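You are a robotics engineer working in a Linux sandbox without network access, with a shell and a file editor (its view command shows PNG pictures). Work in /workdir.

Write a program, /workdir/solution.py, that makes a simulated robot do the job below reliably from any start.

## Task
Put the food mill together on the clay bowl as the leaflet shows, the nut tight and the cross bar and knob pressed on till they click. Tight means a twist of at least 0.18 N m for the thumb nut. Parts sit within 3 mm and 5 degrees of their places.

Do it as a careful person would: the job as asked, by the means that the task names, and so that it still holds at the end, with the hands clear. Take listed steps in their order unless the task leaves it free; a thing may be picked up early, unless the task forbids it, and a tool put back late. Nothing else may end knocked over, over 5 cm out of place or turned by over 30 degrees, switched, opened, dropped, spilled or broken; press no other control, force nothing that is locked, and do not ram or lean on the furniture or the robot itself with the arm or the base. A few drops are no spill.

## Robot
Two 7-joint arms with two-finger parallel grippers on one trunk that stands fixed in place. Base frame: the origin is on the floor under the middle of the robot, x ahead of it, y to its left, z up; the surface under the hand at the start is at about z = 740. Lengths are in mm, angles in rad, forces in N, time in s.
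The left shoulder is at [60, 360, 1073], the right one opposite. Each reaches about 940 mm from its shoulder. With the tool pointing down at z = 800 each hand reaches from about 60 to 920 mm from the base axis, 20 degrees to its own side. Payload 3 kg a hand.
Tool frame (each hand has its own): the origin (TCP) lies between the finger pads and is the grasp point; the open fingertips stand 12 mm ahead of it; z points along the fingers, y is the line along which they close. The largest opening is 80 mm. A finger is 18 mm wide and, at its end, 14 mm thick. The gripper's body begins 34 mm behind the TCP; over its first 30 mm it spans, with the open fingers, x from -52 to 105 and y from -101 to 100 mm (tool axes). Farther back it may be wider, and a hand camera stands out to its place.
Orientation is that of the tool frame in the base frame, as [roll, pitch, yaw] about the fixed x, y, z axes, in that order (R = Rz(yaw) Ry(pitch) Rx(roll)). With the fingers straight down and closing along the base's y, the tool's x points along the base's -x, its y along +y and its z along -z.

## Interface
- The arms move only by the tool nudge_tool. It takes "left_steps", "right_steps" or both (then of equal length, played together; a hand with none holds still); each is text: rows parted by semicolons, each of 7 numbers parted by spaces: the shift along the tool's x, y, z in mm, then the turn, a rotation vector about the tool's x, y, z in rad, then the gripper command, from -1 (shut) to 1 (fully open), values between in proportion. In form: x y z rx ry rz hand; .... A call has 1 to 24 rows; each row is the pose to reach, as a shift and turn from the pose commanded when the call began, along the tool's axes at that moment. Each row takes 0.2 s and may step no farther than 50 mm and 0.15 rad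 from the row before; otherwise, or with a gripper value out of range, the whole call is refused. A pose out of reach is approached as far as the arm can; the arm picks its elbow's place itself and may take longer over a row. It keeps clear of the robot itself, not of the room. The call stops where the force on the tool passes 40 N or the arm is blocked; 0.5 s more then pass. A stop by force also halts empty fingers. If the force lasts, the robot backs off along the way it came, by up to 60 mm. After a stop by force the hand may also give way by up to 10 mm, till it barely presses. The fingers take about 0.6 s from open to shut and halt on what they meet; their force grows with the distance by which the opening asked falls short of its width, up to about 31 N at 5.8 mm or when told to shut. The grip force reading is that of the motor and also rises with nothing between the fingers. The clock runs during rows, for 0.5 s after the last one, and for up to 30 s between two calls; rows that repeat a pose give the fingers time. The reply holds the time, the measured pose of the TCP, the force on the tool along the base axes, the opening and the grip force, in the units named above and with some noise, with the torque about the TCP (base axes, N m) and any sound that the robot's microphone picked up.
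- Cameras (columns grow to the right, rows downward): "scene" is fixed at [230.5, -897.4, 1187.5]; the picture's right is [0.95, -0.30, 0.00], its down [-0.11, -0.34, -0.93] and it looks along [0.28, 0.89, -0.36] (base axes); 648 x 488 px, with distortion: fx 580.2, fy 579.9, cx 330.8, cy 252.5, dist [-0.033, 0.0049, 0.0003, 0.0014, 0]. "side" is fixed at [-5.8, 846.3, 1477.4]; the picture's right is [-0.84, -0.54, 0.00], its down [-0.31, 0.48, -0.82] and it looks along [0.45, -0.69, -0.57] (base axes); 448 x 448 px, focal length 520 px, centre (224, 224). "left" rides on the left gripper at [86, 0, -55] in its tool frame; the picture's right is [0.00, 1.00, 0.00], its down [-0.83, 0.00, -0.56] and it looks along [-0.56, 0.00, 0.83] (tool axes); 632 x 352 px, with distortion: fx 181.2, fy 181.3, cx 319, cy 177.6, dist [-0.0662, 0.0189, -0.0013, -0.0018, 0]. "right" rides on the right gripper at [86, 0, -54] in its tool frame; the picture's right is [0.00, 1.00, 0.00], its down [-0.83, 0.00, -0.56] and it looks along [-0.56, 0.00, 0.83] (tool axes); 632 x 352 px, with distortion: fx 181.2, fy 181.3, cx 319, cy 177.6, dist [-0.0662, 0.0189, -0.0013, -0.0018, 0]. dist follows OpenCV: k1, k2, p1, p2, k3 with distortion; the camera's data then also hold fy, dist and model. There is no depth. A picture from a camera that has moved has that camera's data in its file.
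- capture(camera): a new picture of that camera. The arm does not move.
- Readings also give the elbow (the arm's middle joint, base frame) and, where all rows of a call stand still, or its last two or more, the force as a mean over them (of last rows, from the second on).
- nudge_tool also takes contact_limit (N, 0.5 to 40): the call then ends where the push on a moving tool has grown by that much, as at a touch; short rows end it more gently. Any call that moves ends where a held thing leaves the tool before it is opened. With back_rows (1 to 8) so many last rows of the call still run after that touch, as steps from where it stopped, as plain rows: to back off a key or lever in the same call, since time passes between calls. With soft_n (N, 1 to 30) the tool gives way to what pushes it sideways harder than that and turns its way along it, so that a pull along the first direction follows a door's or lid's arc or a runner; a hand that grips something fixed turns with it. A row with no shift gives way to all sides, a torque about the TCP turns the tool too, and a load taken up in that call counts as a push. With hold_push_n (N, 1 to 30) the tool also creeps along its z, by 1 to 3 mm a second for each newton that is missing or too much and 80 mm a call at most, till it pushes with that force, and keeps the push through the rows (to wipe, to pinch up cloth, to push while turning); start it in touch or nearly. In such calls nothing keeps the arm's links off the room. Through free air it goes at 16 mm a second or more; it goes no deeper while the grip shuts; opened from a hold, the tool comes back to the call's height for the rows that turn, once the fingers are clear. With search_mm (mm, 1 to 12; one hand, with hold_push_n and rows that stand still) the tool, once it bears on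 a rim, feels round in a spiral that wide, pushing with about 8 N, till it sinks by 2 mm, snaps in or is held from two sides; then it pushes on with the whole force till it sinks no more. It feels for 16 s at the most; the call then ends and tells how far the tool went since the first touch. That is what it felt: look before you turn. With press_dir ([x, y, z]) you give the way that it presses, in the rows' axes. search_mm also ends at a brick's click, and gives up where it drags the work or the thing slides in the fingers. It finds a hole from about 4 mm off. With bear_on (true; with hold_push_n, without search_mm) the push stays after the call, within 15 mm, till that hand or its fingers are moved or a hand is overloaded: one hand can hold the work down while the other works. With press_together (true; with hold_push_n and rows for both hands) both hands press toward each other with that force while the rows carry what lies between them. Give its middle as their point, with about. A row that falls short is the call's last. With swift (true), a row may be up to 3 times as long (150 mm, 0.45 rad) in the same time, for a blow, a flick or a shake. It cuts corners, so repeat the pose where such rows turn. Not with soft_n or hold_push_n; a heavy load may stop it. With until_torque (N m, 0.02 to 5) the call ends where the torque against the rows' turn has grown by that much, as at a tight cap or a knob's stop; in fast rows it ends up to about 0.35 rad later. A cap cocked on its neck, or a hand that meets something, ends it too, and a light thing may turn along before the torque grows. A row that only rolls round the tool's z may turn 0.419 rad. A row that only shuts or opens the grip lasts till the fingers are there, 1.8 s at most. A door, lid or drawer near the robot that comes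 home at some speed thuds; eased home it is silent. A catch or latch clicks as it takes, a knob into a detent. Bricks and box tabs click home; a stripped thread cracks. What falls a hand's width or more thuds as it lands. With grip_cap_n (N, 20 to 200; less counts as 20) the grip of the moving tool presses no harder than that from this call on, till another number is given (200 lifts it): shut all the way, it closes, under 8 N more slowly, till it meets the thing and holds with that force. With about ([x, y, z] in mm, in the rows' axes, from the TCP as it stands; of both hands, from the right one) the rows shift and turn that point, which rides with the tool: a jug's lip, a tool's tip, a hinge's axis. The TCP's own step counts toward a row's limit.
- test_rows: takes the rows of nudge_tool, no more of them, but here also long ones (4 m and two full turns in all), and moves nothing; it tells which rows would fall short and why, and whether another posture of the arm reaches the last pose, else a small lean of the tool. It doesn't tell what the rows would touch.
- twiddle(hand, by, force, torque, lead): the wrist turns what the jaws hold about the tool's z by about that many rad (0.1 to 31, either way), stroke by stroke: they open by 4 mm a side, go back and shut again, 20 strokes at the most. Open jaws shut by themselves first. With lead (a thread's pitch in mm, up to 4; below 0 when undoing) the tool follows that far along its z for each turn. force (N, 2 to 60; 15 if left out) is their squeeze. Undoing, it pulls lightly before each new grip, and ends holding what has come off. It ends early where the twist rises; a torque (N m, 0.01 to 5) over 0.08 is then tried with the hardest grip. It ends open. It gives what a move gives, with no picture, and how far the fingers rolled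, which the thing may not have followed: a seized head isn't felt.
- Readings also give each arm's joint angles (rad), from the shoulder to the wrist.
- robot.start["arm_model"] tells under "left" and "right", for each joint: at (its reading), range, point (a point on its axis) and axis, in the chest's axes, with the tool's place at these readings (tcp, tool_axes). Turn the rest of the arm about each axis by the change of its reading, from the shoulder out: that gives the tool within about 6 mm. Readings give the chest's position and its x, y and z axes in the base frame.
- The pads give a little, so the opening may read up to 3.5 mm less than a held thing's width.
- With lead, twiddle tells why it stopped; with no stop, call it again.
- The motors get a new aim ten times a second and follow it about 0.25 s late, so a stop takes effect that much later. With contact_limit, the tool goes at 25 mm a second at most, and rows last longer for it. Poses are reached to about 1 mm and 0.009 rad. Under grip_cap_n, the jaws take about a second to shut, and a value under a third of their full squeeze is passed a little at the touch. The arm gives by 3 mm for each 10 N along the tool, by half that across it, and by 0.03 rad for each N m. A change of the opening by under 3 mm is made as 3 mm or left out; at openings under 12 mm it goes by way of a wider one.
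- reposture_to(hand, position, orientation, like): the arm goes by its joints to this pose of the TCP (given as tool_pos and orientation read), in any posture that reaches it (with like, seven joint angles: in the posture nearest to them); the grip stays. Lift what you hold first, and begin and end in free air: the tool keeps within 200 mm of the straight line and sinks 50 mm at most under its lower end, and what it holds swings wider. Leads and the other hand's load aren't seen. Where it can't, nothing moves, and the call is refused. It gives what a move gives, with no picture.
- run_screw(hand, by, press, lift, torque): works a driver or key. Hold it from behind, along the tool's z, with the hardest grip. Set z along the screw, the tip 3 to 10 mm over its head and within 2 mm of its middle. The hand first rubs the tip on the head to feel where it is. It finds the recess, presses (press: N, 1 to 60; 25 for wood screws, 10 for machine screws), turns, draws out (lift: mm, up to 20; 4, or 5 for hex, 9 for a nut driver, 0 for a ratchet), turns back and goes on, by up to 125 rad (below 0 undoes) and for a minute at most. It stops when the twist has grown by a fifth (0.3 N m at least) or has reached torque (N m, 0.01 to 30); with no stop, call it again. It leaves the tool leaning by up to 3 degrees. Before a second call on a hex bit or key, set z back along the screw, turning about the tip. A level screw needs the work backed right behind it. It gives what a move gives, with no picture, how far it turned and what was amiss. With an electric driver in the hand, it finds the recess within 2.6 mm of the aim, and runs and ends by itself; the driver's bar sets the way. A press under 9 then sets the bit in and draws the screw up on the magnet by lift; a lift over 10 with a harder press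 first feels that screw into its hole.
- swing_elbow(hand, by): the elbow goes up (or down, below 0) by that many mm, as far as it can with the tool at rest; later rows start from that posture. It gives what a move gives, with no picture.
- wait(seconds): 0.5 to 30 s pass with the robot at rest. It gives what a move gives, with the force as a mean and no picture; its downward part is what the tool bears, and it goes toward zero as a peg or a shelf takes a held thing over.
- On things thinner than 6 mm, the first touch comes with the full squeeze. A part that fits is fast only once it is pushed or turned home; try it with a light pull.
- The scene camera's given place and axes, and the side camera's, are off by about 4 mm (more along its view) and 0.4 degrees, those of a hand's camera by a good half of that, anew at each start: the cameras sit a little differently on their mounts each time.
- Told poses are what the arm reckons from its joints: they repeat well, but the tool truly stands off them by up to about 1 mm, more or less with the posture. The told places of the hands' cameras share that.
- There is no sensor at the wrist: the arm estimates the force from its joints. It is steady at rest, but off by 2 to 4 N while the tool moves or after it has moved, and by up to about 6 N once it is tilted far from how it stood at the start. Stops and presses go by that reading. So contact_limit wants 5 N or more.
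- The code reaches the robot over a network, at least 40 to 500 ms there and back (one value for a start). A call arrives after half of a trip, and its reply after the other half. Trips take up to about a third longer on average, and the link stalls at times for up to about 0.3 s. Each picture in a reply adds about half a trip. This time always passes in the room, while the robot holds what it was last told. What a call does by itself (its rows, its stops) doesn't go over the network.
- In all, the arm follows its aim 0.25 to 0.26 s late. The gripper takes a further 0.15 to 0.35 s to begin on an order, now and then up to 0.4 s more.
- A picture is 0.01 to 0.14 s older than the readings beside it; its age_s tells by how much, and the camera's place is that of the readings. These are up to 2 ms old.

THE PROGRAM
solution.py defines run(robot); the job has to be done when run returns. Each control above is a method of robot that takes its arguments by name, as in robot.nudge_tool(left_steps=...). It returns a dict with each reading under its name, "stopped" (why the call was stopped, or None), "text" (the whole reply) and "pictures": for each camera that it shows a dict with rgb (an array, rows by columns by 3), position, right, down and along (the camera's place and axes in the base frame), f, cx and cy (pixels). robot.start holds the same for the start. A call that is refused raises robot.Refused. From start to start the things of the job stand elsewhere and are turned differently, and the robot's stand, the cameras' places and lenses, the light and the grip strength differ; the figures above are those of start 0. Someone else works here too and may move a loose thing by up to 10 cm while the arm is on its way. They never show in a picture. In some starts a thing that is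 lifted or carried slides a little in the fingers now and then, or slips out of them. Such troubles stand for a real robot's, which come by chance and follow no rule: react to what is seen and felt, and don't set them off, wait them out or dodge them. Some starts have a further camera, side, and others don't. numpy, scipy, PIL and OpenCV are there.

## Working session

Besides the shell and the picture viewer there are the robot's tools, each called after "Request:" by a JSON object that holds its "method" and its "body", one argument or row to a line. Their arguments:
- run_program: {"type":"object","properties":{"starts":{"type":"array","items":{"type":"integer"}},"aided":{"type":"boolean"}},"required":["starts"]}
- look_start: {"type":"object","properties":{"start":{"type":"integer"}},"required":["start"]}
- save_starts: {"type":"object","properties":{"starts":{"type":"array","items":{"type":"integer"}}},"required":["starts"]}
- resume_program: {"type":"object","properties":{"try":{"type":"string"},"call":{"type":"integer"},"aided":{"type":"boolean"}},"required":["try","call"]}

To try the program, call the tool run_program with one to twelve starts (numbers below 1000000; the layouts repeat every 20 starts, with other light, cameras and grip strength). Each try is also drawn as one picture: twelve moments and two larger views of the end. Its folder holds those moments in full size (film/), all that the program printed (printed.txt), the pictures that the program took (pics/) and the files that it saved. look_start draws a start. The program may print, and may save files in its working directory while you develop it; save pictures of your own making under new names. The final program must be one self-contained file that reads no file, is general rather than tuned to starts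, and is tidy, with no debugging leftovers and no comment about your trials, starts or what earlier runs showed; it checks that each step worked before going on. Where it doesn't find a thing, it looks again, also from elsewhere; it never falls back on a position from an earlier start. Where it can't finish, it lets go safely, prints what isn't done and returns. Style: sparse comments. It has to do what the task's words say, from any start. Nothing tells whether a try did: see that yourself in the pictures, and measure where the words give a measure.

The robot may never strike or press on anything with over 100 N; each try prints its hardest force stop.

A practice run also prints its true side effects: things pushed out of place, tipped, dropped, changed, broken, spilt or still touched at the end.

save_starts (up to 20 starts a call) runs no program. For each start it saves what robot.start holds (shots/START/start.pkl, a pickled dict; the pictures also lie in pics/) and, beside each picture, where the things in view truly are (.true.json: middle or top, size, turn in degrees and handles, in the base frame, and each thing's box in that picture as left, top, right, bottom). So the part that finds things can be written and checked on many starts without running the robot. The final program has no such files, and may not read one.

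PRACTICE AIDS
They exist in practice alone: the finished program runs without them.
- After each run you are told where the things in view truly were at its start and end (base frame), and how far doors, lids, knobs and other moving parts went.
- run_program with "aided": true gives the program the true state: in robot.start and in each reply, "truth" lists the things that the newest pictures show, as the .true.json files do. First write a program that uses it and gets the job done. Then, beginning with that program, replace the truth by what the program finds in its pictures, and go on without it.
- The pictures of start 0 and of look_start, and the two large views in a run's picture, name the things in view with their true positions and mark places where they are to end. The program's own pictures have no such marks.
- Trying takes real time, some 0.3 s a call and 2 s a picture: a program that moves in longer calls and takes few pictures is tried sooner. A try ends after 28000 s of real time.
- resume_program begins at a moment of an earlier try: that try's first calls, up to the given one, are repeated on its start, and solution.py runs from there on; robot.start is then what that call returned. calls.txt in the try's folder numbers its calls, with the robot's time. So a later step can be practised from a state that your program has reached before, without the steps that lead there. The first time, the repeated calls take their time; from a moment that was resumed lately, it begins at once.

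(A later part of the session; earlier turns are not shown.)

Request:
{"method": "run_program", "body": {
  "starts": [11,8,12,16],
  "aided": true
}}

```text
start 11: the program ran to its end; ended at 221 s after 108 calls; force stops 0; side effects: none; picture: runs/023_start11/film.png
truly, at the start (base frame, mm): clay bowl middle [509.0, 87.0, 781.0], turned -96.0 degrees; mill hopper middle [672.0, 412.0, 780.0], turned 144.0 degrees; sieve disc middle [402.0, 306.0, 750.0], turned 14.0 degrees; mill paddle middle [578.0, -96.0, 786.0], turned -96.0 degrees; mill spring middle [456.0, -378.0, 757.0], turned 62.0 degrees; crank arm middle [272.0, -86.0, 753.0], turned -87.0 degrees; cross bar middle [437.0, -152.0, 759.0], turned -87.0 degrees; thumb nut middle [363.0, -416.0, 747.0], turned -45.0 degrees; crank knob middle [573.0, -192.0, 759.0], turned -104.0 degrees; wide drying board middle [398.0, -174.0, 748.0], turned -87.0 degrees; instruction leaflet middle [806.0, -145.0, 873.0], turned -83.0 degrees
truly, at the end (base frame, mm): clay bowl middle [509.0, 87.0, 781.0], turned -96.0 degrees; mill hopper middle [551.0, 86.0, 832.0], turned 90.0 degrees; sieve disc middle [509.0, 87.0, 805.0], turned 133.0 degrees; mill paddle middle [577.0, -106.0, 787.0], turned -63.0 degrees; mill spring middle [456.0, -378.0, 757.0], turned 62.0 degrees; crank arm middle [272.0, -86.0, 753.0], turned -87.0 degrees; cross bar middle [437.0, -152.0, 759.0], turned -87.0 degrees; thumb nut middle [363.0, -416.0, 747.0], turned -45.0 degrees; crank knob middle [573.0, -192.0, 759.0], turned -104.0 degrees; instruction leaflet middle [806.0, -145.0, 873.0], turned -83.0 degrees; wide drying board middle [398.0, -174.0, 748.0], turned -87.0 degrees
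paddle: it slipped out of the fingers
UNFINISHED it slipped out of the fingers
cpu 46

start 8: the program ran to its end; ended at 373 s after 256 calls; force stops 0; side effects: fm bar is still touched; picture: runs/023_start8/film.png
truly, at the start (base frame, mm): clay bowl middle [580.0, 38.0, 781.0], turned -82.0 degrees; mill hopper middle [677.0, 359.0, 780.0], turned 159.0 degrees; sieve disc middle [412.0, 270.0, 750.0], turned -91.0 degrees; mill paddle middle [621.0, -184.0, 786.0], turned 19.0 degrees; mill spring middle [346.0, -168.0, 757.0], turned 44.0 degrees; crank arm middle [353.0, 109.0, 753.0], turned -1.0 degrees; cross bar middle [490.0, -215.0, 759.0], turned -90.0 degrees; thumb nut middle [342.0, -286.0, 747.0], turned -114.0 degrees; crank knob middle [570.0, -314.0, 759.0], turned -135.0 degrees; wide drying board middle [450.0, -235.0, 748.0], turned -90.0 degrees; instruction leaflet middle [817.0, -329.0, 873.0], turned -92.0 degrees
truly, at the end (base frame, mm): clay bowl middle [580.0, 38.0, 781.0], turned -82.0 degrees; mill hopper middle [623.0, 39.0, 832.0], turned 90.0 degrees; sieve disc middle [582.0, 39.0, 805.0], turned 28.0 degrees; mill paddle middle [582.0, 39.0, 843.0], turned 89.0 degrees; mill spring middle [582.0, 39.0, 843.0], turned 134.0 degrees; crank arm middle [353.0, 109.0, 753.0], turned -1.0 degrees; cross bar middle [583.0, 40.0, 901.0], turned -91.0 degrees; thumb nut middle [342.0, -286.0, 747.0], turned -114.0 degrees; crank knob middle [570.0, -314.0, 759.0], turned -135.0 degrees; wide drying board middle [450.0, -235.0, 748.0], turned -90.0 degrees; instruction leaflet middle [817.0, -329.0, 873.0], turned -92.0 degrees
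bar: the bar does not go on
UNFINISHED the bar does not go on
cpu 48

start 12: the program ran to its end; ended at 383 s after 223 calls; force stops 0; side effects: none; picture: runs/023_start12/film.png
truly, at the start (base frame, mm): clay bowl middle [550.0, 130.0, 781.0], turned -90.0 degrees; mill hopper middle [672.0, 424.0, 780.0], turned -138.0 degrees; sieve disc middle [413.0, 368.0, 750.0], turned -81.0 degrees; mill paddle middle [623.0, -77.0, 786.0], turned -6.0 degrees; mill spring middle [640.0, -292.0, 757.0], turned 54.0 degrees; crank arm middle [368.0, -17.0, 760.0], turned 44.0 degrees; cross bar middle [478.0, -118.0, 759.0], turned -91.0 degrees; thumb nut middle [561.0, -283.0, 747.0], turned 71.0 degrees; crank knob middle [673.0, -192.0, 759.0], turned 61.0 degrees; wide drying board middle [438.0, -137.0, 748.0], turned -91.0 degrees; instruction leaflet middle [839.0, -238.0, 873.0], turned -81.0 degrees
truly, at the end (base frame, mm): clay bowl middle [550.0, 130.0, 781.0], turned -90.0 degrees; mill hopper middle [508.0, 132.0, 832.0], turned -93.0 degrees; sieve disc middle [551.0, 131.0, 805.0], turned -144.0 degrees; mill paddle middle [551.0, 131.0, 843.0], turned -92.0 degrees; mill spring middle [552.0, 130.0, 843.0], turned -41.0 degrees; crank arm middle [446.0, 31.0, 769.0], turned -7.0 degrees; cross bar middle [551.0, 130.0, 865.0], turned -93.0 degrees; thumb nut middle [561.0, -283.0, 747.0], turned 71.0 degrees; crank knob middle [673.0, -192.0, 759.0], turned 61.0 degrees; wide drying board middle [438.0, -137.0, 748.0], turned -91.0 degrees
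crank: it slipped out of the fingers
UNFINISHED it slipped out of the fingers
cpu 51

start 16: the program ran to its end; ended at 373 s after 245 calls; force stops 0; side effects: none; picture: runs/023_start16/film.png
truly, at the start (base frame, mm): clay bowl middle [551.0, 23.0, 781.0], turned -175.0 degrees; mill hopper middle [458.0, 345.0, 780.0], turned 8.0 degrees; sieve disc middle [352.0, 22.0, 750.0], turned 115.0 degrees; mill paddle middle [564.0, -208.0, 786.0], turned 163.0 degrees; mill spring middle [285.0, -235.0, 757.0], turned 119.0 degrees; crank arm middle [487.0, -447.0, 753.0], turned -9.0 degrees; cross bar middle [440.0, -215.0, 759.0], turned -90.0 degrees; thumb nut middle [662.0, -326.0, 747.0], turned -139.0 degrees; crank knob middle [580.0, -378.0, 759.0], turned -38.0 degrees; wide drying board middle [400.0, -235.0, 748.0], turned -90.0 degrees; instruction leaflet middle [810.0, -276.0, 873.0], turned -87.0 degrees
truly, at the end (base frame, mm): clay bowl middle [551.0, 23.0, 781.0], turned -175.0 degrees; mill hopper middle [594.0, 20.0, 832.0], turned 90.0 degrees; sieve disc middle [552.0, 19.0, 805.0], turned -128.0 degrees; mill paddle middle [552.0, 19.0, 843.0], turned -90.0 degrees; mill spring middle [551.0, 18.0, 843.0], turned -148.0 degrees; crank arm middle [568.0, -224.0, 753.0], turned 4.0 degrees; cross bar middle [552.0, 20.0, 865.0], turned -90.0 degrees; thumb nut middle [662.0, -326.0, 747.0], turned -139.0 degrees; crank knob middle [580.0, -378.0, 759.0], turned -38.0 degrees; instruction leaflet middle [810.0, -276.0, 873.0], turned -87.0 degrees; wide drying board middle [400.0, -235.0, 748.0], turned -90.0 degrees
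crank: it slipped out of the fingers
UNFINISHED it slipped out of the fingers
cpu 52
```

```bash
cd /workdir; grep -v '^      \.' runs/023_start11/log.txt | cut -c1-220; tail -14 runs/023_start11/log.txt | cut -c1-260
```

```text
  39.5 #21 search bowl 1.02 (507.9 85.5 739.5 y0.0 t-0.1,-0.2)  TRUE(509.0 87.0 740 y-96 t0)
  39.5 #21 search hopper 0.94 (646.5 376.3 738.6 y144.4 t-0.3,-0.2)  TRUE(647.0 377.6 740 y144 t0)
  39.5 #21 search board 1.07 (397.3 -176.0 738.6 y-87.1 t-0.0,0.1)  TRUE(398.0 -174.0 740 y-87 t0)
  39.5 #21 search leaflet 1.08 (805.7 -145.3 740.8 y-83.3 t-0.0,0.1)  TRUE(806.0 -145.0 740 y-83 t0)
  39.5 #21 search bar 0.97 (436.1 -153.8 753.7 y92.9 t-0.1,-0.1)  TRUE(437.0 -152.0 755 y-87 t0)
  39.5 #21 search sieve 0.91 (401.2 304.5 738.8 y0.4 t0.7,0.1)  TRUE(402.0 306.0 740 y14 t0)
  39.5 #21 search paddle 0.87 (576.9 -97.1 739.5 y83.8 t0.1,0.0)  TRUE(578.0 -96.0 740 y-96 t0)
  39.5 #21 search knob 1.01 (573.3 -193.3 740.0 y0.0 t-0.1,0.1)  TRUE(573.0 -192.0 740 y-104 t0)
  39.5 #21 search nut 0.89 (363.0 -416.9 739.7 y0.0 t0.0,-0.0)  TRUE(363.0 -416.0 740 y-45 t0)
  39.5 #21 search crank 0.85 (268.6 -53.1 737.4 y-86.4 t2.2,0.1)  TRUE(270.2 -52.3 740 y-87 t0)
  39.5 #21 search spring 0.88 (456.5 -379.7 740.0 y-0.0 t0.0,0.0)  TRUE(456.0 -378.0 740 y62 t0)
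  39.5 #21 yaws [[8.80 90] [8.90 105] [9.40 75] [10.40 60]] 
  39.5 #22 options hopper [[2.60 left] [2.80 left]] 
  81.0 #29 search hopper 1.10 (646.9 377.6 740.3 y145.2 t0.2,0.1)  TRUE(647.0 377.6 740 y144 t0)
  86.9 #33 grasp hopper (602.4 313.5 797.5 y-34.8 t-12.8,-18.4)  TRUE(647.0 377.6 740 y144 t0)
 104.5 #42 snug hopper 0.31 (-0.5 49.9 83.3 y-179.9 t-0.0,-22.3) (-0.2 50.2 83.5 y-179.9 t-0.6,-22.4) 
 104.5 #42 slid hopper 0.62 (-0.5 49.9 83.3 y-179.9 t-0.0,-22.3) (-0.1 47.7 84.5 y-179.4 t-0.2,-23.6) 
 104.5 #42 search bowl 1.11 (508.8 86.7 739.8 y-0.0 t0.1,-0.1)  TRUE(509.0 87.0 740 y-96 t0)
 104.5 #42 seat hopper (508.9 86.7 790.8 y90.0 t0.0,0.0) (430.6 85.7 848.2 y-89.4 t-23.6,-0.4)  TRUE(507.5 85.7 828 y89 t1)
 117.3 #49 down hopper [0 0] 1.10  TRUE(507.5 85.7 828 y89 t1)
 125.3 #55 confirm hopper 0.59 (508.9 86.7 790.8 y90.0 t0.0,0.0) (508.0 86.9 791.6 y90.4 t0.4,-0.1)  TRUE(508.5 86.0 791 y90 t0)
 125.3 #55 options sieve [[5.40 right] [5.40 right]] 
 147.8 #64 search sieve 1.18 (401.7 306.2 740.3 y0.5 t0.3,0.2)  TRUE(402.0 306.0 740 y14 t0)
 153.5 #68 grasp sieve (401.9 306.2 764.3 y0.4 t0.3,0.2)  TRUE(402.0 306.0 740 y14 t0)
 174.7 #78 snug sieve 0.69 (-0.6 0.3 23.9 y0.0 t0.2,-0.2) (-0.3 -0.0 24.2 y0.0 t-0.5,-0.2) 
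 174.7 #78 slid sieve 0.69 (-0.6 0.3 23.9 y0.0 t0.2,-0.2) (-0.2 -0.0 24.3 y0.0 t-1.0,-0.2) 
 174.7 #78 mill hopper 0.74 (508.8 86.9 791.7 y89.8 t-0.0,-0.1)  TRUE(508.5 86.0 791 y90 t0)
 174.7 #78 seat sieve (508.8 86.9 794.7 y119.8 t0.0,0.0) (508.9 86.9 818.8 y119.9 t-0.1,0.6)  TRUE(509.0 86.0 883 y133 t1)
 188.4 #87 down sieve [0 0] 11.27  TRUE(509.0 86.0 883 y133 t1)
 195.6 #93 mill hopper 0.54 (508.7 86.9 791.5 y89.9 t-0.1,-0.1)  TRUE(508.5 86.0 791 y90 t0)
 195.6 #93 confirm sieve 0.75 (508.8 86.9 794.7 y119.8 t0.0,0.0) (508.8 87.4 794.5 y119.9 t-0.3,0.1)  TRUE(509.0 87.0 794 y133 t0)
 195.6 #93 options paddle [[4.00 right] [4.00 right]] 
 205.8 #100 search paddle 0.97 (578.0 -94.9 739.4 y83.6 t-0.4,-0.0)  TRUE(578.0 -96.0 740 y-96 t0)
 212.1 #104 grasp paddle (577.5 -94.9 803.4 y128.6 t-0.4,-0.0)  TRUE(578.0 -96.0 740 y-96 t0)
 195.6 #93 options paddle [[4.00 right] [4.00 right]] 
      .  201.0 #95 r n9 (605.1 -74.4 888.6 y128.9 t-0.1,0.0) err 1.1 0.004 gap 25.0 F[-1.0, 0.3, -0.1]  
      .  203.2 #97 r n2 (549.5 -119.1 887.5 y129.0 t-0.3,-0.1) err 1.1 0.008 gap 25.0 F[-0.7, -0.1, -1.3]  
      .  205.8 #99 r n4 (577.4 -97.2 858.6 y128.5 t0.4,-0.1) err 0.4 0.008 gap 25.0 F[-0.6, -0.4, 0.6]  
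 205.8 #100 search paddle 0.97 (578.0 -94.9 739.4 y83.6 t-0.4,-0.0)  TRUE(578.0 -96.0 740 y-96 t0)
      .  208.3 #101 r n1 (576.8 -95.2 833.9 y128.5 t-0.4,0.0) err 0.7 0.003 gap 25.0 F[-0.4, 0.6, -0.7]  
      .  209.5 #102 r n1 (576.8 -95.4 834.0 y128.5 t-0.4,0.0) err 0.9 0.003 gap 25.0 F[-0.2, 0.5, -0.9]  
      .  210.9 #103 r n1 (578.0 -94.8 832.6 y129.0 t-0.4,0.0) err 1.1 0.006 gap 25.0 F[-0.1, 0.4, -0.4]  
      .  212.1 #104 r n1 (577.1 -94.7 834.0 y128.5 t-0.4,0.0) err 0.6 0.003 gap 25.0 F[-0.2, 0.3, -0.3]  
 212.1 #104 grasp paddle (577.5 -94.9 803.4 y128.6 t-0.4,-0.0)  TRUE(578.0 -96.0 740 y-96 t0)
      .  214.8 #105 r n9 (577.9 -94.7 803.2 y128.5 t-0.4,0.0) err 0.5 0.003 gap 25.0 F[0.2, 0.8, 0.8] {'contact_limit': 7} 
      .  216.6 #106 r n2 (577.9 -94.9 803.1 y128.8 t-0.3,0.1) err 0.2 0.005 gap 12.0 F[0.3, 0.4, 0.4] {'grip_cap_n': 200} 
      .  218.7 #107 r n5 (577.3 -94.9 827.5 y128.8 t-0.4,0.0) err 0.8 0.002 gap 12.0 F[0.3, 0.4, -2.2]  
      .  220.7 #108 r n14 (577.5 -95.0 960.7 y128.9 t-0.5,-0.0) err 210.2 0.102 gap 0.0 F[-0.3, -0.5, -0.2]  ['stopped in row 6 (right hand): the held thing left the tool; the commanded pose is now the measured one']
```

```bash
cd /workdir && for s in 8 12 16; do echo == $s; grep -v '^      \.' runs/023_start$s/log.txt | sed -n '12,$p' | cut -c1-200; tail -6 runs/023_start$s/log.txt | cut -c1-260; done
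```

```text
== 8
  30.0 #21 yaws [[10.00 90] [10.00 105] [10.30 -75] [10.60 75]] 
  30.0 #22 options hopper [[2.90 left] [3.10 left]] 
  68.3 #29 search hopper 1.07 (662.0 319.1 740.8 y159.2 t0.0,-0.1)  TRUE(661.8 319.3 740 y159 t0)
  71.9 #33 grasp hopper (674.6 241.8 797.7 y9.2 t3.7,-22.4)  TRUE(661.8 319.3 740 y159 t0)
  84.4 #42 snug hopper 0.36 (-0.3 48.8 82.7 y-150.0 t0.1,-22.6) (0.4 48.4 83.7 y-148.5 t0.4,-23.2) 
  84.4 #42 slid hopper 0.63 (-0.3 48.8 82.7 y-150.0 t0.1,-22.6) (3.2 47.7 83.2 y-152.9 t-0.4,-23.4) 
  84.4 #42 search bowl 1.10 (580.7 38.2 740.4 y-0.0 t-0.0,0.1)  TRUE(580.0 38.0 740 y-82 t0)
  84.4 #42 seat hopper (580.7 38.3 791.4 y90.0 t0.0,0.0) (513.3 -0.3 847.9 y-62.9 t-20.7,-11.0)  TRUE(578.6 40.8 829 y93 t1)
  94.7 #51 down hopper [0 0] 0.62  TRUE(578.6 40.8 829 y93 t1)
 100.2 #57 confirm hopper 0.60 (580.7 38.3 791.4 y90.0 t0.0,0.0) (580.2 38.6 791.7 y90.4 t0.2,-0.2)  TRUE(580.5 38.0 791 y90 t0)
 100.2 #57 options sieve [[5.30 right] [5.30 right]] 
 119.8 #66 search sieve 1.21 (411.6 270.1 740.5 y0.4 t-0.3,0.1)  TRUE(412.0 270.0 740 y-91 t0)
 121.0 #67 grasp sieve (411.4 270.1 764.5 y0.1 t-0.3,0.1)  TRUE(412.0 270.0 740 y-91 t0)
 137.3 #77 snug sieve 0.68 (0.3 0.1 24.3 y-0.4 t-0.0,0.1) (0.8 0.1 24.3 y-0.4 t0.1,0.0) 
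 137.3 #77 slid sieve 0.68 (0.3 0.1 24.3 y-0.4 t-0.0,0.1) (0.8 0.1 24.3 y-0.4 t0.1,0.0) 
 137.3 #77 mill hopper 0.69 (580.6 39.2 792.0 y89.4 t0.0,-0.4)  TRUE(580.5 38.0 791 y90 t0)
 137.3 #77 seat sieve (580.6 39.2 795.0 y119.4 t0.0,0.0) (580.3 39.9 819.3 y119.1 t-0.0,-0.1)  TRUE(581.0 38.0 885 y29 t1)
 146.3 #86 down sieve [0 0] 12.09  TRUE(581.0 38.0 885 y29 t1)
 151.6 #92 mill hopper 0.48 (580.4 39.0 792.1 y89.4 t-0.0,-0.5)  TRUE(580.5 38.0 791 y90 t0)
 151.6 #92 confirm sieve 0.71 (580.6 39.2 795.0 y119.4 t0.0,0.0) (580.9 39.3 795.5 y119.4 t-0.5,-0.2)  TRUE(581.0 39.0 794 y28 t0)
 151.6 #92 options paddle [[4.00 right] [4.00 right]] 
 158.8 #99 search paddle 0.88 (620.6 -182.9 739.9 y18.9 t-0.1,-0.2)  TRUE(621.0 -184.0 740 y19 t0)
 162.5 #103 grasp paddle (620.5 -183.2 803.9 y63.9 t-0.1,-0.2)  TRUE(621.0 -184.0 740 y19 t0)
 175.6 #112 snug paddle 0.57 (0.2 0.7 64.8 y44.8 t0.1,0.2) (0.7 -0.2 64.3 y45.6 t0.5,-0.3) 
 175.6 #112 slid paddle 0.57 (0.2 0.7 64.8 y44.8 t0.1,0.2) (0.9 -0.2 64.1 y45.5 t0.5,-0.3) 
 175.6 #112 mill hopper 0.58 (581.2 39.0 791.8 y89.5 t-0.3,-0.1)  TRUE(580.5 38.0 791 y90 t0)
 175.6 #112 refine sieve 0.68 (582.5 39.0 794.7 y119.5 t0.0,0.0)  TRUE(581.0 39.0 794 y28 t0)
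 175.6 #112 seat paddle (582.5 39.0 797.7 y89.5 t0.0,0.0) (582.5 39.1 862.0 y135.1 t0.6,-0.2)  TRUE(582.0 40.0 888 y89 t0)
 185.6 #121 down paddle [0 0] 13.02  TRUE(582.0 40.0 888 y89 t0)
 190.5 #125 down paddle [0.50 0.98] 14.12  TRUE(582.0 40.0 888 y89 t0)
 197.8 #131 down paddle [-0.98 0.50] -0.28  TRUE(582.0 40.0 888 y89 t0)
 202.8 #137 mill hopper 0.52 (580.9 39.6 791.7 y89.6 t-0.1,-0.4)  TRUE(580.5 38.0 791 y90 t0)
 202.8 #137 confirm paddle 0.63 (582.5 39.0 797.7 y89.5 t0.0,0.0) (582.3 40.1 797.1 y89.1 t-0.1,-0.2)  TRUE(582.0 39.0 797 y89 t0)
 202.8 #137 options spring [[2.50 left] [2.50 left]] 
 222.8 #147 search spring 0.92 (346.7 -168.0 740.0 y0.0 t-0.0,-0.0)  TRUE(346.0 -168.0 740 y44 t0)
 227.1 #151 grasp spring (346.7 -168.0 773.0 y-180.0 t-0.0,-0.0)  TRUE(346.0 -168.0 740 y44 t0)
 241.5 #161 snug spring 0.30 (-0.3 0.2 33.3 y179.6 t-0.2,0.1) (-0.4 0.4 33.2 y179.6 t-0.1,0.0) 
 241.5 #161 slid spring 0.45 (-0.3 0.2 33.3 y179.6 t-0.2,0.1) (-6.5 0.5 33.7 y179.7 t-6.4,-0.1) 
 241.5 #161 mill hopper 0.51 (580.7 38.6 791.6 y90.1 t0.3,0.1)  TRUE(580.5 38.0 791 y90 t0)
 241.5 #161 refine paddle 0.65 (582.2 39.0 797.6 y89.0 t-0.0,0.1)  TRUE(582.0 39.0 797 y89 t0)
 241.5 #161 seat spring (582.2 39.0 825.6 y90.1 t0.0,0.0) (581.9 39.4 858.8 y-90.3 t0.0,-0.1)  TRUE(582.0 39.0 905 y133 t0)
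 255.9 #171 down spring [0 0] 9.07  TRUE(582.0 39.0 905 y133 t0)
 261.0 #177 mill hopper 0.51 (580.8 38.7 791.3 y90.1 t0.2,0.2)  TRUE(580.5 38.0 791 y90 t0)
 261.0 #177 confirm spring 0.45 (582.2 39.0 825.6 y90.1 t0.0,0.0) (581.4 38.7 826.6 y90.0 t2.2,-1.0)  TRUE(582.0 39.0 825 y134 t0)
 261.0 #177 options bar [[2.60 right] [2.60 left]] 
 274.7 #185 search bar 1.15 (490.3 -214.4 755.0 y89.9 t-0.2,-0.4)  TRUE(490.0 -215.0 755 y-90 t0)
 278.3 #189 grasp bar (490.2 -214.5 768.0 y89.9 t-0.2,-0.4)  TRUE(490.0 -215.0 755 y-90 t0)
 290.7 #198 snug bar 0.77 (0.6 -0.9 13.0 y-0.1 t0.2,-0.1) (0.4 -0.1 13.4 y0.0 t0.2,-0.1) 
 290.7 #198 slid bar 0.77 (0.6 -0.9 13.0 y-0.1 t0.2,-0.1) (0.3 -0.1 13.5 y0.0 t0.2,-0.2) 
 290.7 #198 mill hopper 0.62 (581.1 39.3 791.8 y89.2 t-0.2,-0.2)  TRUE(580.5 38.0 791 y90 t0)
 290.7 #198 seat bar (581.1 39.3 861.8 y89.2 t0.0,0.0) (581.0 39.6 875.2 y89.2 t0.1,-0.2)  TRUE(580.0 39.0 905 y-90 t0)
 301.1 #207 down bar [0 0] 9.00  TRUE(580.0 39.0 905 y-90 t0)
 309.9 #213 down bar [0.50 0.98] 9.00  TRUE(580.0 39.0 905 y-90 t0)
 318.6 #219 down bar [-0.98 0.50] 8.90  TRUE(580.0 39.0 905 y-90 t0)
 327.5 #225 down bar [-0.50 -0.98] 9.00  TRUE(580.0 39.0 905 y-90 t0)
 336.2 #231 down bar [0.98 -0.50] 9.20  TRUE(580.0 39.0 905 y-90 t0)
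 344.8 #237 down bar [-1.06 1.81] 9.00  TRUE(580.0 39.0 905 y-90 t0)
 353.9 #243 down bar [-1.81 -1.06] 8.90  TRUE(580.0 39.0 905 y-90 t0)
 362.9 #249 down bar [1.06 -1.81] 8.90  TRUE(580.0 39.0 905 y-90 t0)
 371.6 #255 down bar [1.81 1.06] 9.50  TRUE(580.0 39.0 905 y-90 t0)
      .  366.2 #252 r n1 (583.4 41.0 909.1 y88.8 t0.5,-0.4) err 0.7 0.010 gap 23.6 F[-0.5, -0.3, -1.7]  
      .  366.9 #253 r n1 (582.9 40.2 909.0 y89.3 t0.2,0.3) err 0.5 0.008 gap 23.6 F[-0.8, -0.4, -1.7]  
      .  367.7 #254 r n1 (582.7 41.2 909.2 y89.3 t0.0,-0.2) err 0.5 0.002 gap 23.6 F[-1.1, 0.9, -1.9]  
      .  371.6 #255 r n20 (582.5 41.1 884.7 y89.3 t0.0,-0.2) err 11.0 0.002 gap 23.6 F[-0.3, -0.6, -1.4] {'contact_limit': 6} ["stopped in row 17 (right hand): the force on the tool changed by as much as was asked; the commanded pose now lies on the row's line
 371.6 #255 down bar [1.81 1.06] 9.50  TRUE(580.0 39.0 905 y-90 t0)
      .  373.2 #256 r n5 (582.9 40.4 909.8 y89.3 t0.4,-0.4) err 1.0 0.007 gap 23.6 F[0.0, 0.2, -3.1]  
== 12
  35.3 #21 yaws [[9.40 -90] [9.60 105] [9.70 90] [10.20 -75]] 
  35.3 #22 options hopper [[2.90 left] [2.90 left]] 
  79.2 #30 search hopper 1.09 (700.8 393.4 740.5 y-138.5 t-0.1,-0.0)  TRUE(700.4 392.4 740 y-138 t0)
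  84.1 #34 grasp hopper (752.6 334.8 797.5 y-138.5 t14.9,-16.9)  TRUE(700.4 392.4 740 y-138 t0)
  97.7 #43 snug hopper 0.57 (-0.6 -49.3 83.0 y-0.0 t0.2,22.4) (-0.1 -48.0 83.3 y-2.9 t-0.5,23.4) 
  97.7 #43 slid hopper 0.62 (-0.6 -49.3 83.0 y-0.0 t0.2,22.4) (-0.0 -47.9 83.5 y0.5 t-0.3,23.4) 
  97.7 #43 search bowl 0.94 (550.4 130.7 740.2 y0.0 t-0.3,0.2)  TRUE(550.0 130.0 740 y-90 t0)
  97.7 #43 seat hopper (550.1 130.9 791.2 y-90.0 t0.0,0.0) (627.8 126.5 847.7 y-92.9 t23.3,-1.7)  TRUE(550.5 130.0 829 y-90 t1)
 110.7 #52 down hopper [0 0] 1.02  TRUE(550.5 130.0 829 y-90 t1)
 117.0 #58 confirm hopper 0.66 (550.1 130.9 791.2 y-90.0 t0.0,0.0) (550.6 130.6 791.7 y-92.8 t0.0,-0.1)  TRUE(550.4 129.8 791 y-93 t0)
 117.0 #58 options sieve [[5.90 left] [5.90 left]] 
 126.7 #65 search sieve 1.17 (413.0 368.5 740.7 y0.0 t0.0,0.0)  TRUE(413.0 368.0 740 y-81 t0)
 131.5 #69 grasp sieve (413.0 368.6 764.7 y-0.2 t0.0,0.0)  TRUE(413.0 368.0 740 y-81 t0)
 146.2 #78 snug sieve 0.66 (-0.2 -0.1 24.2 y-0.3 t-0.1,0.1) (-0.2 0.1 24.2 y-0.3 t-0.4,0.1) 
 146.2 #78 slid sieve 0.67 (-0.2 -0.1 24.2 y-0.3 t-0.1,0.1) (-0.2 0.1 24.2 y-0.3 t-0.4,0.1) 
 146.2 #78 mill hopper 0.68 (550.7 130.6 792.0 y-93.1 t-0.0,0.1)  TRUE(550.4 129.8 791 y-93 t0)
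 146.2 #78 seat sieve (550.7 130.6 795.0 y-63.1 t0.0,0.0) (550.6 130.7 819.1 y-63.5 t0.2,-0.3)  TRUE(550.0 130.0 886 y-144 t0)
 158.1 #87 down sieve [0 0] 11.27  TRUE(550.0 130.0 886 y-144 t0)
 164.3 #93 mill hopper 0.50 (550.7 130.8 792.3 y-93.0 t-0.1,-0.0)  TRUE(550.4 129.8 791 y-93 t0)
 164.3 #93 confirm sieve 0.67 (550.7 130.6 795.0 y-63.1 t0.0,0.0) (550.8 130.9 795.1 y-63.1 t-0.1,-0.1)  TRUE(551.0 131.0 794 y-144 t0)
 164.3 #93 options paddle [[4.10 right] [4.10 right]] 
 181.7 #102 search paddle 0.81 (650.2 -29.3 740.5 y168.5 t-0.2,-0.0)  TRUE(650.0 -30.0 740 y-12 t0)
 181.7 #102 options paddle [[4.10 right] [4.10 left]] 
 191.6 #109 search paddle 0.91 (650.2 -29.1 740.2 y168.4 t-0.1,-0.1)  TRUE(650.0 -30.0 740 y-12 t0)
 196.7 #113 grasp paddle (650.1 -29.2 804.2 y123.4 t-0.1,-0.1)  TRUE(650.0 -30.0 740 y-12 t0)
 211.7 #122 snug paddle 0.59 (0.9 0.1 63.7 y-44.8 t0.1,0.1) (0.7 -0.1 63.6 y-44.5 t0.1,-0.1) 
 211.7 #122 slid paddle 0.59 (0.9 0.1 63.7 y-44.8 t0.1,0.1) (0.7 -0.1 63.6 y-44.5 t0.1,-0.1) 
 211.7 #122 mill hopper 0.58 (550.4 130.4 792.2 y-92.4 t0.1,0.2)  TRUE(550.4 129.8 791 y-93 t0)
 211.7 #122 refine sieve 0.95 (551.1 131.0 794.9 y-62.5 t0.0,-0.0)  TRUE(551.0 131.0 794 y-144 t0)
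 211.7 #122 seat paddle (551.1 131.0 797.9 y87.6 t0.0,0.0) (551.6 131.4 861.5 y43.1 t0.0,-0.2)  TRUE(551.0 131.0 887 y-93 t0)
 225.4 #131 down paddle [0 0] -0.01  TRUE(551.0 131.0 887 y-93 t0)
 232.0 #137 mill hopper 0.49 (550.7 130.5 792.3 y-92.4 t-0.2,0.1)  TRUE(550.4 129.8 791 y-93 t0)
 232.0 #137 confirm paddle 0.53 (551.1 131.0 797.9 y87.6 t0.0,0.0) (550.9 130.9 797.5 y87.7 t-0.1,0.1)  TRUE(551.0 131.0 797 y-92 t0)
 232.0 #137 options spring [[2.60 right] [2.60 right]] 
 241.4 #144 search spring 0.92 (641.3 -291.9 740.0 y-0.0 t0.0,0.0)  TRUE(640.0 -292.0 740 y54 t0)
 246.1 #148 grasp spring (641.3 -291.9 773.0 y75.0 t0.0,0.0)  TRUE(640.0 -292.0 740 y54 t0)
 262.9 #158 snug spring 0.45 (0.7 -0.4 32.8 y75.0 t0.0,-0.2) (0.2 -0.3 32.3 y75.0 t0.3,-0.1) 
 262.9 #158 slid spring 0.61 (0.7 -0.4 32.8 y75.0 t0.0,-0.2) (0.1 -0.4 30.2 y75.0 t-3.2,-0.1) 
 262.9 #158 mill hopper 0.55 (550.6 130.6 792.3 y-93.0 t-0.0,0.1)  TRUE(550.4 129.8 791 y-93 t0)
 262.9 #158 refine paddle 0.56 (550.8 130.9 797.9 y87.9 t-0.0,0.0)  TRUE(551.0 131.0 797 y-92 t0)
 262.9 #158 seat spring (550.8 130.9 825.9 y-93.0 t0.0,0.0) (550.8 131.1 858.2 y-18.0 t-0.3,-0.0)  TRUE(551.0 131.0 906 y-38 t0)
 273.9 #162 down spring [0 0] 8.22  TRUE(551.0 131.0 906 y-38 t0)
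 280.8 #168 mill hopper 0.57 (550.5 130.8 792.4 y-93.0 t-0.1,0.1)  TRUE(550.4 129.8 791 y-93 t0)
 280.8 #168 confirm spring 0.46 (550.8 130.9 825.9 y-93.0 t0.0,0.0) (549.8 130.8 825.4 y-92.8 t2.8,0.9)  TRUE(551.0 130.0 825 y-41 t0)
 280.8 #168 options bar [[2.30 left] [2.40 right]] 
 303.3 #178 search bar 1.12 (478.5 -117.8 755.0 y88.6 t-0.0,-0.0)  TRUE(478.0 -118.0 755 y-91 t0)
 305.1 #179 grasp bar (478.4 -117.8 768.0 y-91.4 t-0.0,-0.0)  TRUE(478.0 -118.0 755 y-91 t0)
 319.4 #188 snug bar 0.71 (-0.4 -0.5 12.0 y179.9 t0.0,0.0) (-0.3 0.1 12.0 y-179.9 t-0.4,-0.1) 
 319.4 #188 slid bar 0.71 (-0.4 -0.5 12.0 y179.9 t0.0,0.0) (-0.3 0.1 12.0 y-179.9 t-0.4,-0.1) 
 319.4 #188 mill hopper 0.61 (550.8 130.7 791.9 y-92.9 t-0.1,-0.0)  TRUE(550.4 129.8 791 y-93 t0)
 319.4 #188 seat bar (550.8 130.7 861.9 y87.1 t0.0,0.0) (550.8 130.9 873.9 y-92.8 t-0.1,-0.4)  TRUE(551.0 130.0 906 y-93 t0)
 333.1 #197 down bar [0 0] 1.47  TRUE(551.0 130.0 906 y-93 t0)
 335.1 #198 press 10  (550.9 131.0 875.2 y-92.6 t-0.1,-0.1) 
 337.3 #199 press 14  (550.9 130.8 875.2 y-93.0 t-0.1,-0.1) 
 339.8 #200 press 18 heard: snap (550.9 130.9 873.8 y-93.0 t-0.2,-0.3) 
 346.4 #206 mill hopper 0.48 (551.1 130.5 791.9 y-93.1 t-0.0,0.0)  TRUE(550.4 129.8 791 y-93 t0)
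 346.4 #206 confirm bar 0.59 (550.8 130.7 861.9 y87.1 t0.0,0.0) (551.0 131.1 861.3 y86.9 t-2.1,0.2)  TRUE(551.0 130.0 861 y-93 t0)
 346.4 #206 options crank [[2.90 right] [3.00 left]] 
 366.5 #215 search crank 1.00 (344.1 -40.0 748.0 y44.5 t0.2,-0.0)  TRUE(343.8 -40.4 747 y44 t0)
 372.0 #219 grasp crank (369.8 -14.8 761.4 y-135.5 t0.2,-0.0)  TRUE(343.8 -40.4 747 y44 t0)
      .  372.0 #219 r n1 (370.7 -14.0 791.6 y-135.6 t0.1,-0.1) err 1.1 0.002 gap 32.8 F[-1.1, 1.3, 0.2]  
 372.0 #219 grasp crank (369.8 -14.8 761.4 y-135.5 t0.2,-0.0)  TRUE(343.8 -40.4 747 y44 t0)
      .  374.6 #220 r n9 (369.0 -15.4 761.2 y-135.2 t0.4,-0.1) err 1.1 0.007 gap 32.8 F[-0.6, 1.2, 0.1] {'contact_limit': 7} 
      .  376.2 #221 r n2 (369.1 -15.4 761.3 y-135.2 t0.4,-0.1) err 0.1 0.000 gap 16.8 F[-0.4, 1.6, 0.5] {'grip_cap_n': 200} 
      .  378.0 #222 r n5 (369.4 -15.2 786.0 y-135.2 t0.4,-0.1) err 0.5 0.000 gap 16.8 F[-0.4, 0.5, 0.0]  
      .  382.5 #223 r n18 (446.2 32.0 928.5 y173.1 t0.4,-0.1) err 0.3 0.007 gap 0.0 F[0.0, 0.4, -0.4]  
== 16
  30.6 #21 yaws [[9.60 90] [9.90 105] [10.00 75] [10.60 60]] 
  30.6 #22 options hopper [[3.10 left] [3.20 left]] 
  71.4 #30 search hopper 1.01 (452.2 386.8 740.8 y8.1 t0.1,-0.2)  TRUE(452.1 387.1 740 y8 t0)
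  75.4 #34 grasp hopper (514.9 339.6 797.5 y-126.9 t18.1,-13.8)  TRUE(452.1 387.1 740 y8 t0)
  89.9 #43 snug hopper 0.64 (-1.1 -49.3 83.4 y-135.2 t0.0,22.4) (-0.4 -48.7 83.0 y-135.0 t0.1,22.7) 
  89.9 #43 slid hopper 0.64 (-1.1 -49.3 83.4 y-135.2 t0.0,22.4) (-0.4 -48.7 83.0 y-135.0 t0.1,22.7) 
  89.9 #43 search bowl 1.04 (551.5 21.5 740.4 y0.0 t0.0,0.1)  TRUE(551.0 23.0 740 y-175 t0)
  89.9 #43 seat hopper (551.5 21.6 791.4 y90.0 t0.0,0.0) (606.0 76.8 848.3 y-45.0 t16.0,16.1)  TRUE(550.5 20.0 835 y90 t1)
 101.2 #52 down hopper [0 0] 0.78  TRUE(550.5 20.0 835 y90 t1)
 106.7 #58 confirm hopper 0.63 (551.5 21.6 791.4 y90.0 t0.0,0.0) (551.1 19.5 791.8 y90.2 t0.2,0.5)  TRUE(551.5 21.0 791 y90 t0)
 106.7 #58 options sieve [[5.10 right] [5.10 right]] 
 124.4 #67 search sieve 1.18 (352.0 21.4 740.8 y0.6 t-0.0,0.5)  TRUE(352.0 22.0 740 y115 t0)
 128.5 #71 grasp sieve (352.0 21.6 764.7 y0.7 t-0.0,0.5)  TRUE(352.0 22.0 740 y115 t0)
 144.9 #81 snug sieve 0.69 (-0.3 0.1 24.0 y0.4 t-0.1,-0.2) (-0.3 0.1 23.8 y0.4 t-0.4,-0.2) 
 144.9 #81 slid sieve 0.69 (-0.3 0.1 24.0 y0.4 t-0.1,-0.2) (-0.3 0.1 23.8 y0.4 t-0.4,-0.2) 
 144.9 #81 mill hopper 0.65 (552.0 20.5 792.0 y89.8 t-0.1,-0.2)  TRUE(551.5 21.0 791 y90 t0)
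 144.9 #81 seat sieve (552.0 20.5 795.0 y119.8 t0.0,0.0) (552.3 20.4 818.8 y120.2 t-0.0,0.4)  TRUE(551.0 20.0 886 y-127 t0)
 154.9 #90 down sieve [0 0] 10.95  TRUE(551.0 20.0 886 y-127 t0)
 160.5 #96 mill hopper 0.47 (551.7 20.2 792.0 y90.0 t-0.0,0.1)  TRUE(551.5 21.0 791 y90 t0)
 160.5 #96 confirm sieve 0.68 (552.0 20.5 795.0 y119.8 t0.0,0.0) (551.5 20.8 795.0 y119.8 t-0.3,0.2)  TRUE(551.0 21.0 794 y-128 t0)
 160.5 #96 options paddle [[4.00 right] [4.00 right]] 
 169.6 #103 search paddle 0.87 (564.2 -208.6 739.4 y163.4 t-0.0,0.3)  TRUE(564.0 -208.0 740 y163 t0)
 173.8 #107 grasp paddle (564.1 -208.3 803.4 y28.4 t-0.0,0.3)  TRUE(564.0 -208.0 740 y163 t0)
 189.5 #117 snug paddle 0.62 (0.9 0.1 64.9 y-134.9 t0.0,0.0) (1.1 -0.1 64.0 y-134.8 t0.4,-0.0) 
 189.5 #117 slid paddle 0.62 (0.9 0.1 64.9 y-134.9 t0.0,0.0) (1.2 -0.1 63.8 y-134.8 t0.4,-0.0) 
 189.5 #117 mill hopper 0.60 (552.3 20.2 791.8 y89.9 t-0.2,0.1)  TRUE(551.5 21.0 791 y90 t0)
 189.5 #117 refine sieve 0.81 (551.3 20.8 795.0 y119.7 t-0.0,0.0)  TRUE(551.0 21.0 794 y-128 t0)
 189.5 #117 seat paddle (551.3 20.8 798.0 y-90.1 t0.0,0.0) (550.9 21.2 862.0 y135.1 t0.3,-0.3)  TRUE(551.0 21.0 888 y-90 t0)
 201.5 #126 down paddle [0 0] -0.68  TRUE(551.0 21.0 888 y-90 t0)
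 207.4 #132 mill hopper 0.51 (552.4 20.5 791.8 y90.0 t-0.2,-0.1)  TRUE(551.5 21.0 791 y90 t0)
 207.4 #132 confirm paddle 0.58 (551.3 20.8 798.0 y-90.1 t0.0,0.0) (552.3 19.9 797.6 y-89.7 t-0.1,0.2)  TRUE(551.0 20.0 797 y-90 t0)
 207.4 #132 options spring [[2.50 left] [2.50 left]] 
 228.9 #142 search spring 0.84 (287.8 -236.3 740.0 y0.0 t-0.0,-0.0)  TRUE(285.0 -235.0 740 y119 t0)
 233.0 #146 grasp spring (287.8 -236.3 773.0 y165.0 t-0.0,-0.0)  TRUE(285.0 -235.0 740 y119 t0)
 248.4 #156 snug spring 0.24 (-0.1 0.1 32.7 y165.0 t0.1,0.1) (0.0 0.2 32.8 y165.0 t-0.2,0.2) 
 248.4 #156 slid spring 0.40 (-0.1 0.1 32.7 y165.0 t0.1,0.1) (-3.0 0.2 30.3 y165.3 t-9.3,-0.3) 
 248.4 #156 mill hopper 0.50 (551.7 20.5 792.0 y90.3 t0.0,-0.1)  TRUE(551.5 21.0 791 y90 t0)
 248.4 #156 refine paddle 0.61 (551.5 19.8 798.2 y-89.6 t0.0,0.1)  TRUE(551.0 20.0 797 y-90 t0)
 248.4 #156 seat spring (551.6 19.8 826.2 y90.3 t0.0,0.0) (551.5 19.7 859.0 y-104.7 t0.2,-0.3)  TRUE(551.0 18.0 906 y-150 t1)
 263.7 #166 down spring [0 0] 9.02  TRUE(551.0 18.0 906 y-150 t1)
 269.2 #172 mill hopper 0.54 (551.7 19.9 792.3 y90.1 t0.0,0.1)  TRUE(551.5 21.0 791 y90 t0)
 269.2 #172 confirm spring 0.53 (551.6 19.8 826.2 y90.3 t0.0,0.0) (551.1 17.7 827.1 y90.3 t0.8,0.3)  TRUE(551.0 18.0 825 y-149 t0)
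 269.2 #172 options bar [[2.70 left] [2.80 right]] 
 276.6 #179 search bar 1.00 (440.0 -215.6 754.5 y89.8 t-0.4,0.6)  TRUE(440.0 -215.0 755 y-90 t0)
 280.8 #183 grasp bar (439.9 -215.5 767.5 y-90.2 t-0.4,0.6)  TRUE(440.0 -215.0 755 y-90 t0)
 293.5 #192 snug bar 0.68 (-0.3 -0.2 13.6 y-179.9 t0.2,0.2) (-0.2 0.0 13.0 y-180.0 t0.3,0.1) 
 293.5 #192 slid bar 0.68 (-0.3 -0.2 13.6 y-179.9 t0.2,0.2) (-0.2 0.0 12.9 y-179.9 t0.2,0.1) 
 293.5 #192 mill hopper 0.63 (551.7 19.9 792.2 y90.2 t0.1,0.0)  TRUE(551.5 21.0 791 y90 t0)
 293.5 #192 seat bar (551.7 19.9 862.2 y90.2 t0.0,0.0) (551.7 20.1 875.3 y-89.7 t0.1,0.3)  TRUE(552.0 21.0 905 y-90 t1)
 304.9 #201 down bar [0 0] 9.45  TRUE(552.0 21.0 905 y-90 t1)
 314.4 #207 down bar [0.50 0.98] 9.35  TRUE(552.0 21.0 905 y-90 t1)
 323.5 #213 down bar [-0.98 0.50] 9.25  TRUE(552.0 21.0 905 y-90 t1)
 333.6 #219 down bar [-0.50 -0.98] 0.85  TRUE(552.0 21.0 905 y-90 t1)
 335.5 #220 press 10  (551.9 19.8 875.8 y-89.8 t-0.2,0.4) 
 337.7 #221 press 14  (552.0 19.6 875.8 y-89.8 t-0.2,0.4) 
 340.3 #222 press 18 heard: snap (551.8 19.5 874.7 y-89.7 t-0.2,0.5) 
 345.7 #228 mill hopper 0.47 (552.0 19.0 792.0 y91.0 t-0.1,0.1)  TRUE(551.5 20.0 791 y90 t0)
 345.7 #228 confirm bar 0.57 (551.7 19.9 862.2 y90.2 t0.0,0.0) (552.0 19.7 861.5 y90.3 t-1.6,-0.0)  TRUE(552.0 20.0 861 y-90 t0)
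 345.7 #228 options crank [[2.30 right] [2.50 right]] 
 358.3 #236 search crank 1.02 (452.7 -442.5 740.6 y-8.6 t0.1,0.8)  TRUE(453.7 -441.7 740 y-9 t0)
 362.8 #240 grasp crank (478.4 -446.2 754.1 y-8.6 t0.1,0.8)  TRUE(453.7 -441.7 740 y-9 t0)
 362.8 #240 grasp crank (478.4 -446.2 754.1 y-8.6 t0.1,0.8)  TRUE(453.7 -441.7 740 y-9 t0)
      .  365.2 #241 r n9 (478.2 -445.9 754.5 y-8.9 t-0.0,0.7) err 0.5 0.007 gap 30.9 F[-0.9, 2.0, 1.5] {'contact_limit': 7} 
      .  366.5 #242 r n2 (478.1 -446.2 754.6 y-8.9 t0.6,0.9) err 0.3 0.011 gap 16.8 F[-0.6, 2.5, 2.2] {'grip_cap_n': 200} 
      .  368.1 #243 r n5 (477.8 -446.8 779.2 y-8.9 t0.5,0.8) err 0.8 0.002 gap 16.8 F[1.1, 2.1, 1.3]  
      .  371.6 #244 r n14 (559.8 -323.6 930.5 y22.7 t-0.2,0.9) err 1.5 0.007 gap 16.8 F[-0.6, 0.0, 0.4]  
      .  373.1 #245 r n15 (591.5 -229.7 930.9 y42.8 t0.1,0.2) err 274.4 0.838 gap 0.0 F[0.3, 1.7, 2.5]  ['heard: thud', 'stopped in row 5 (right hand): the held thing left the tool; the commanded pose is now the measured one']
```

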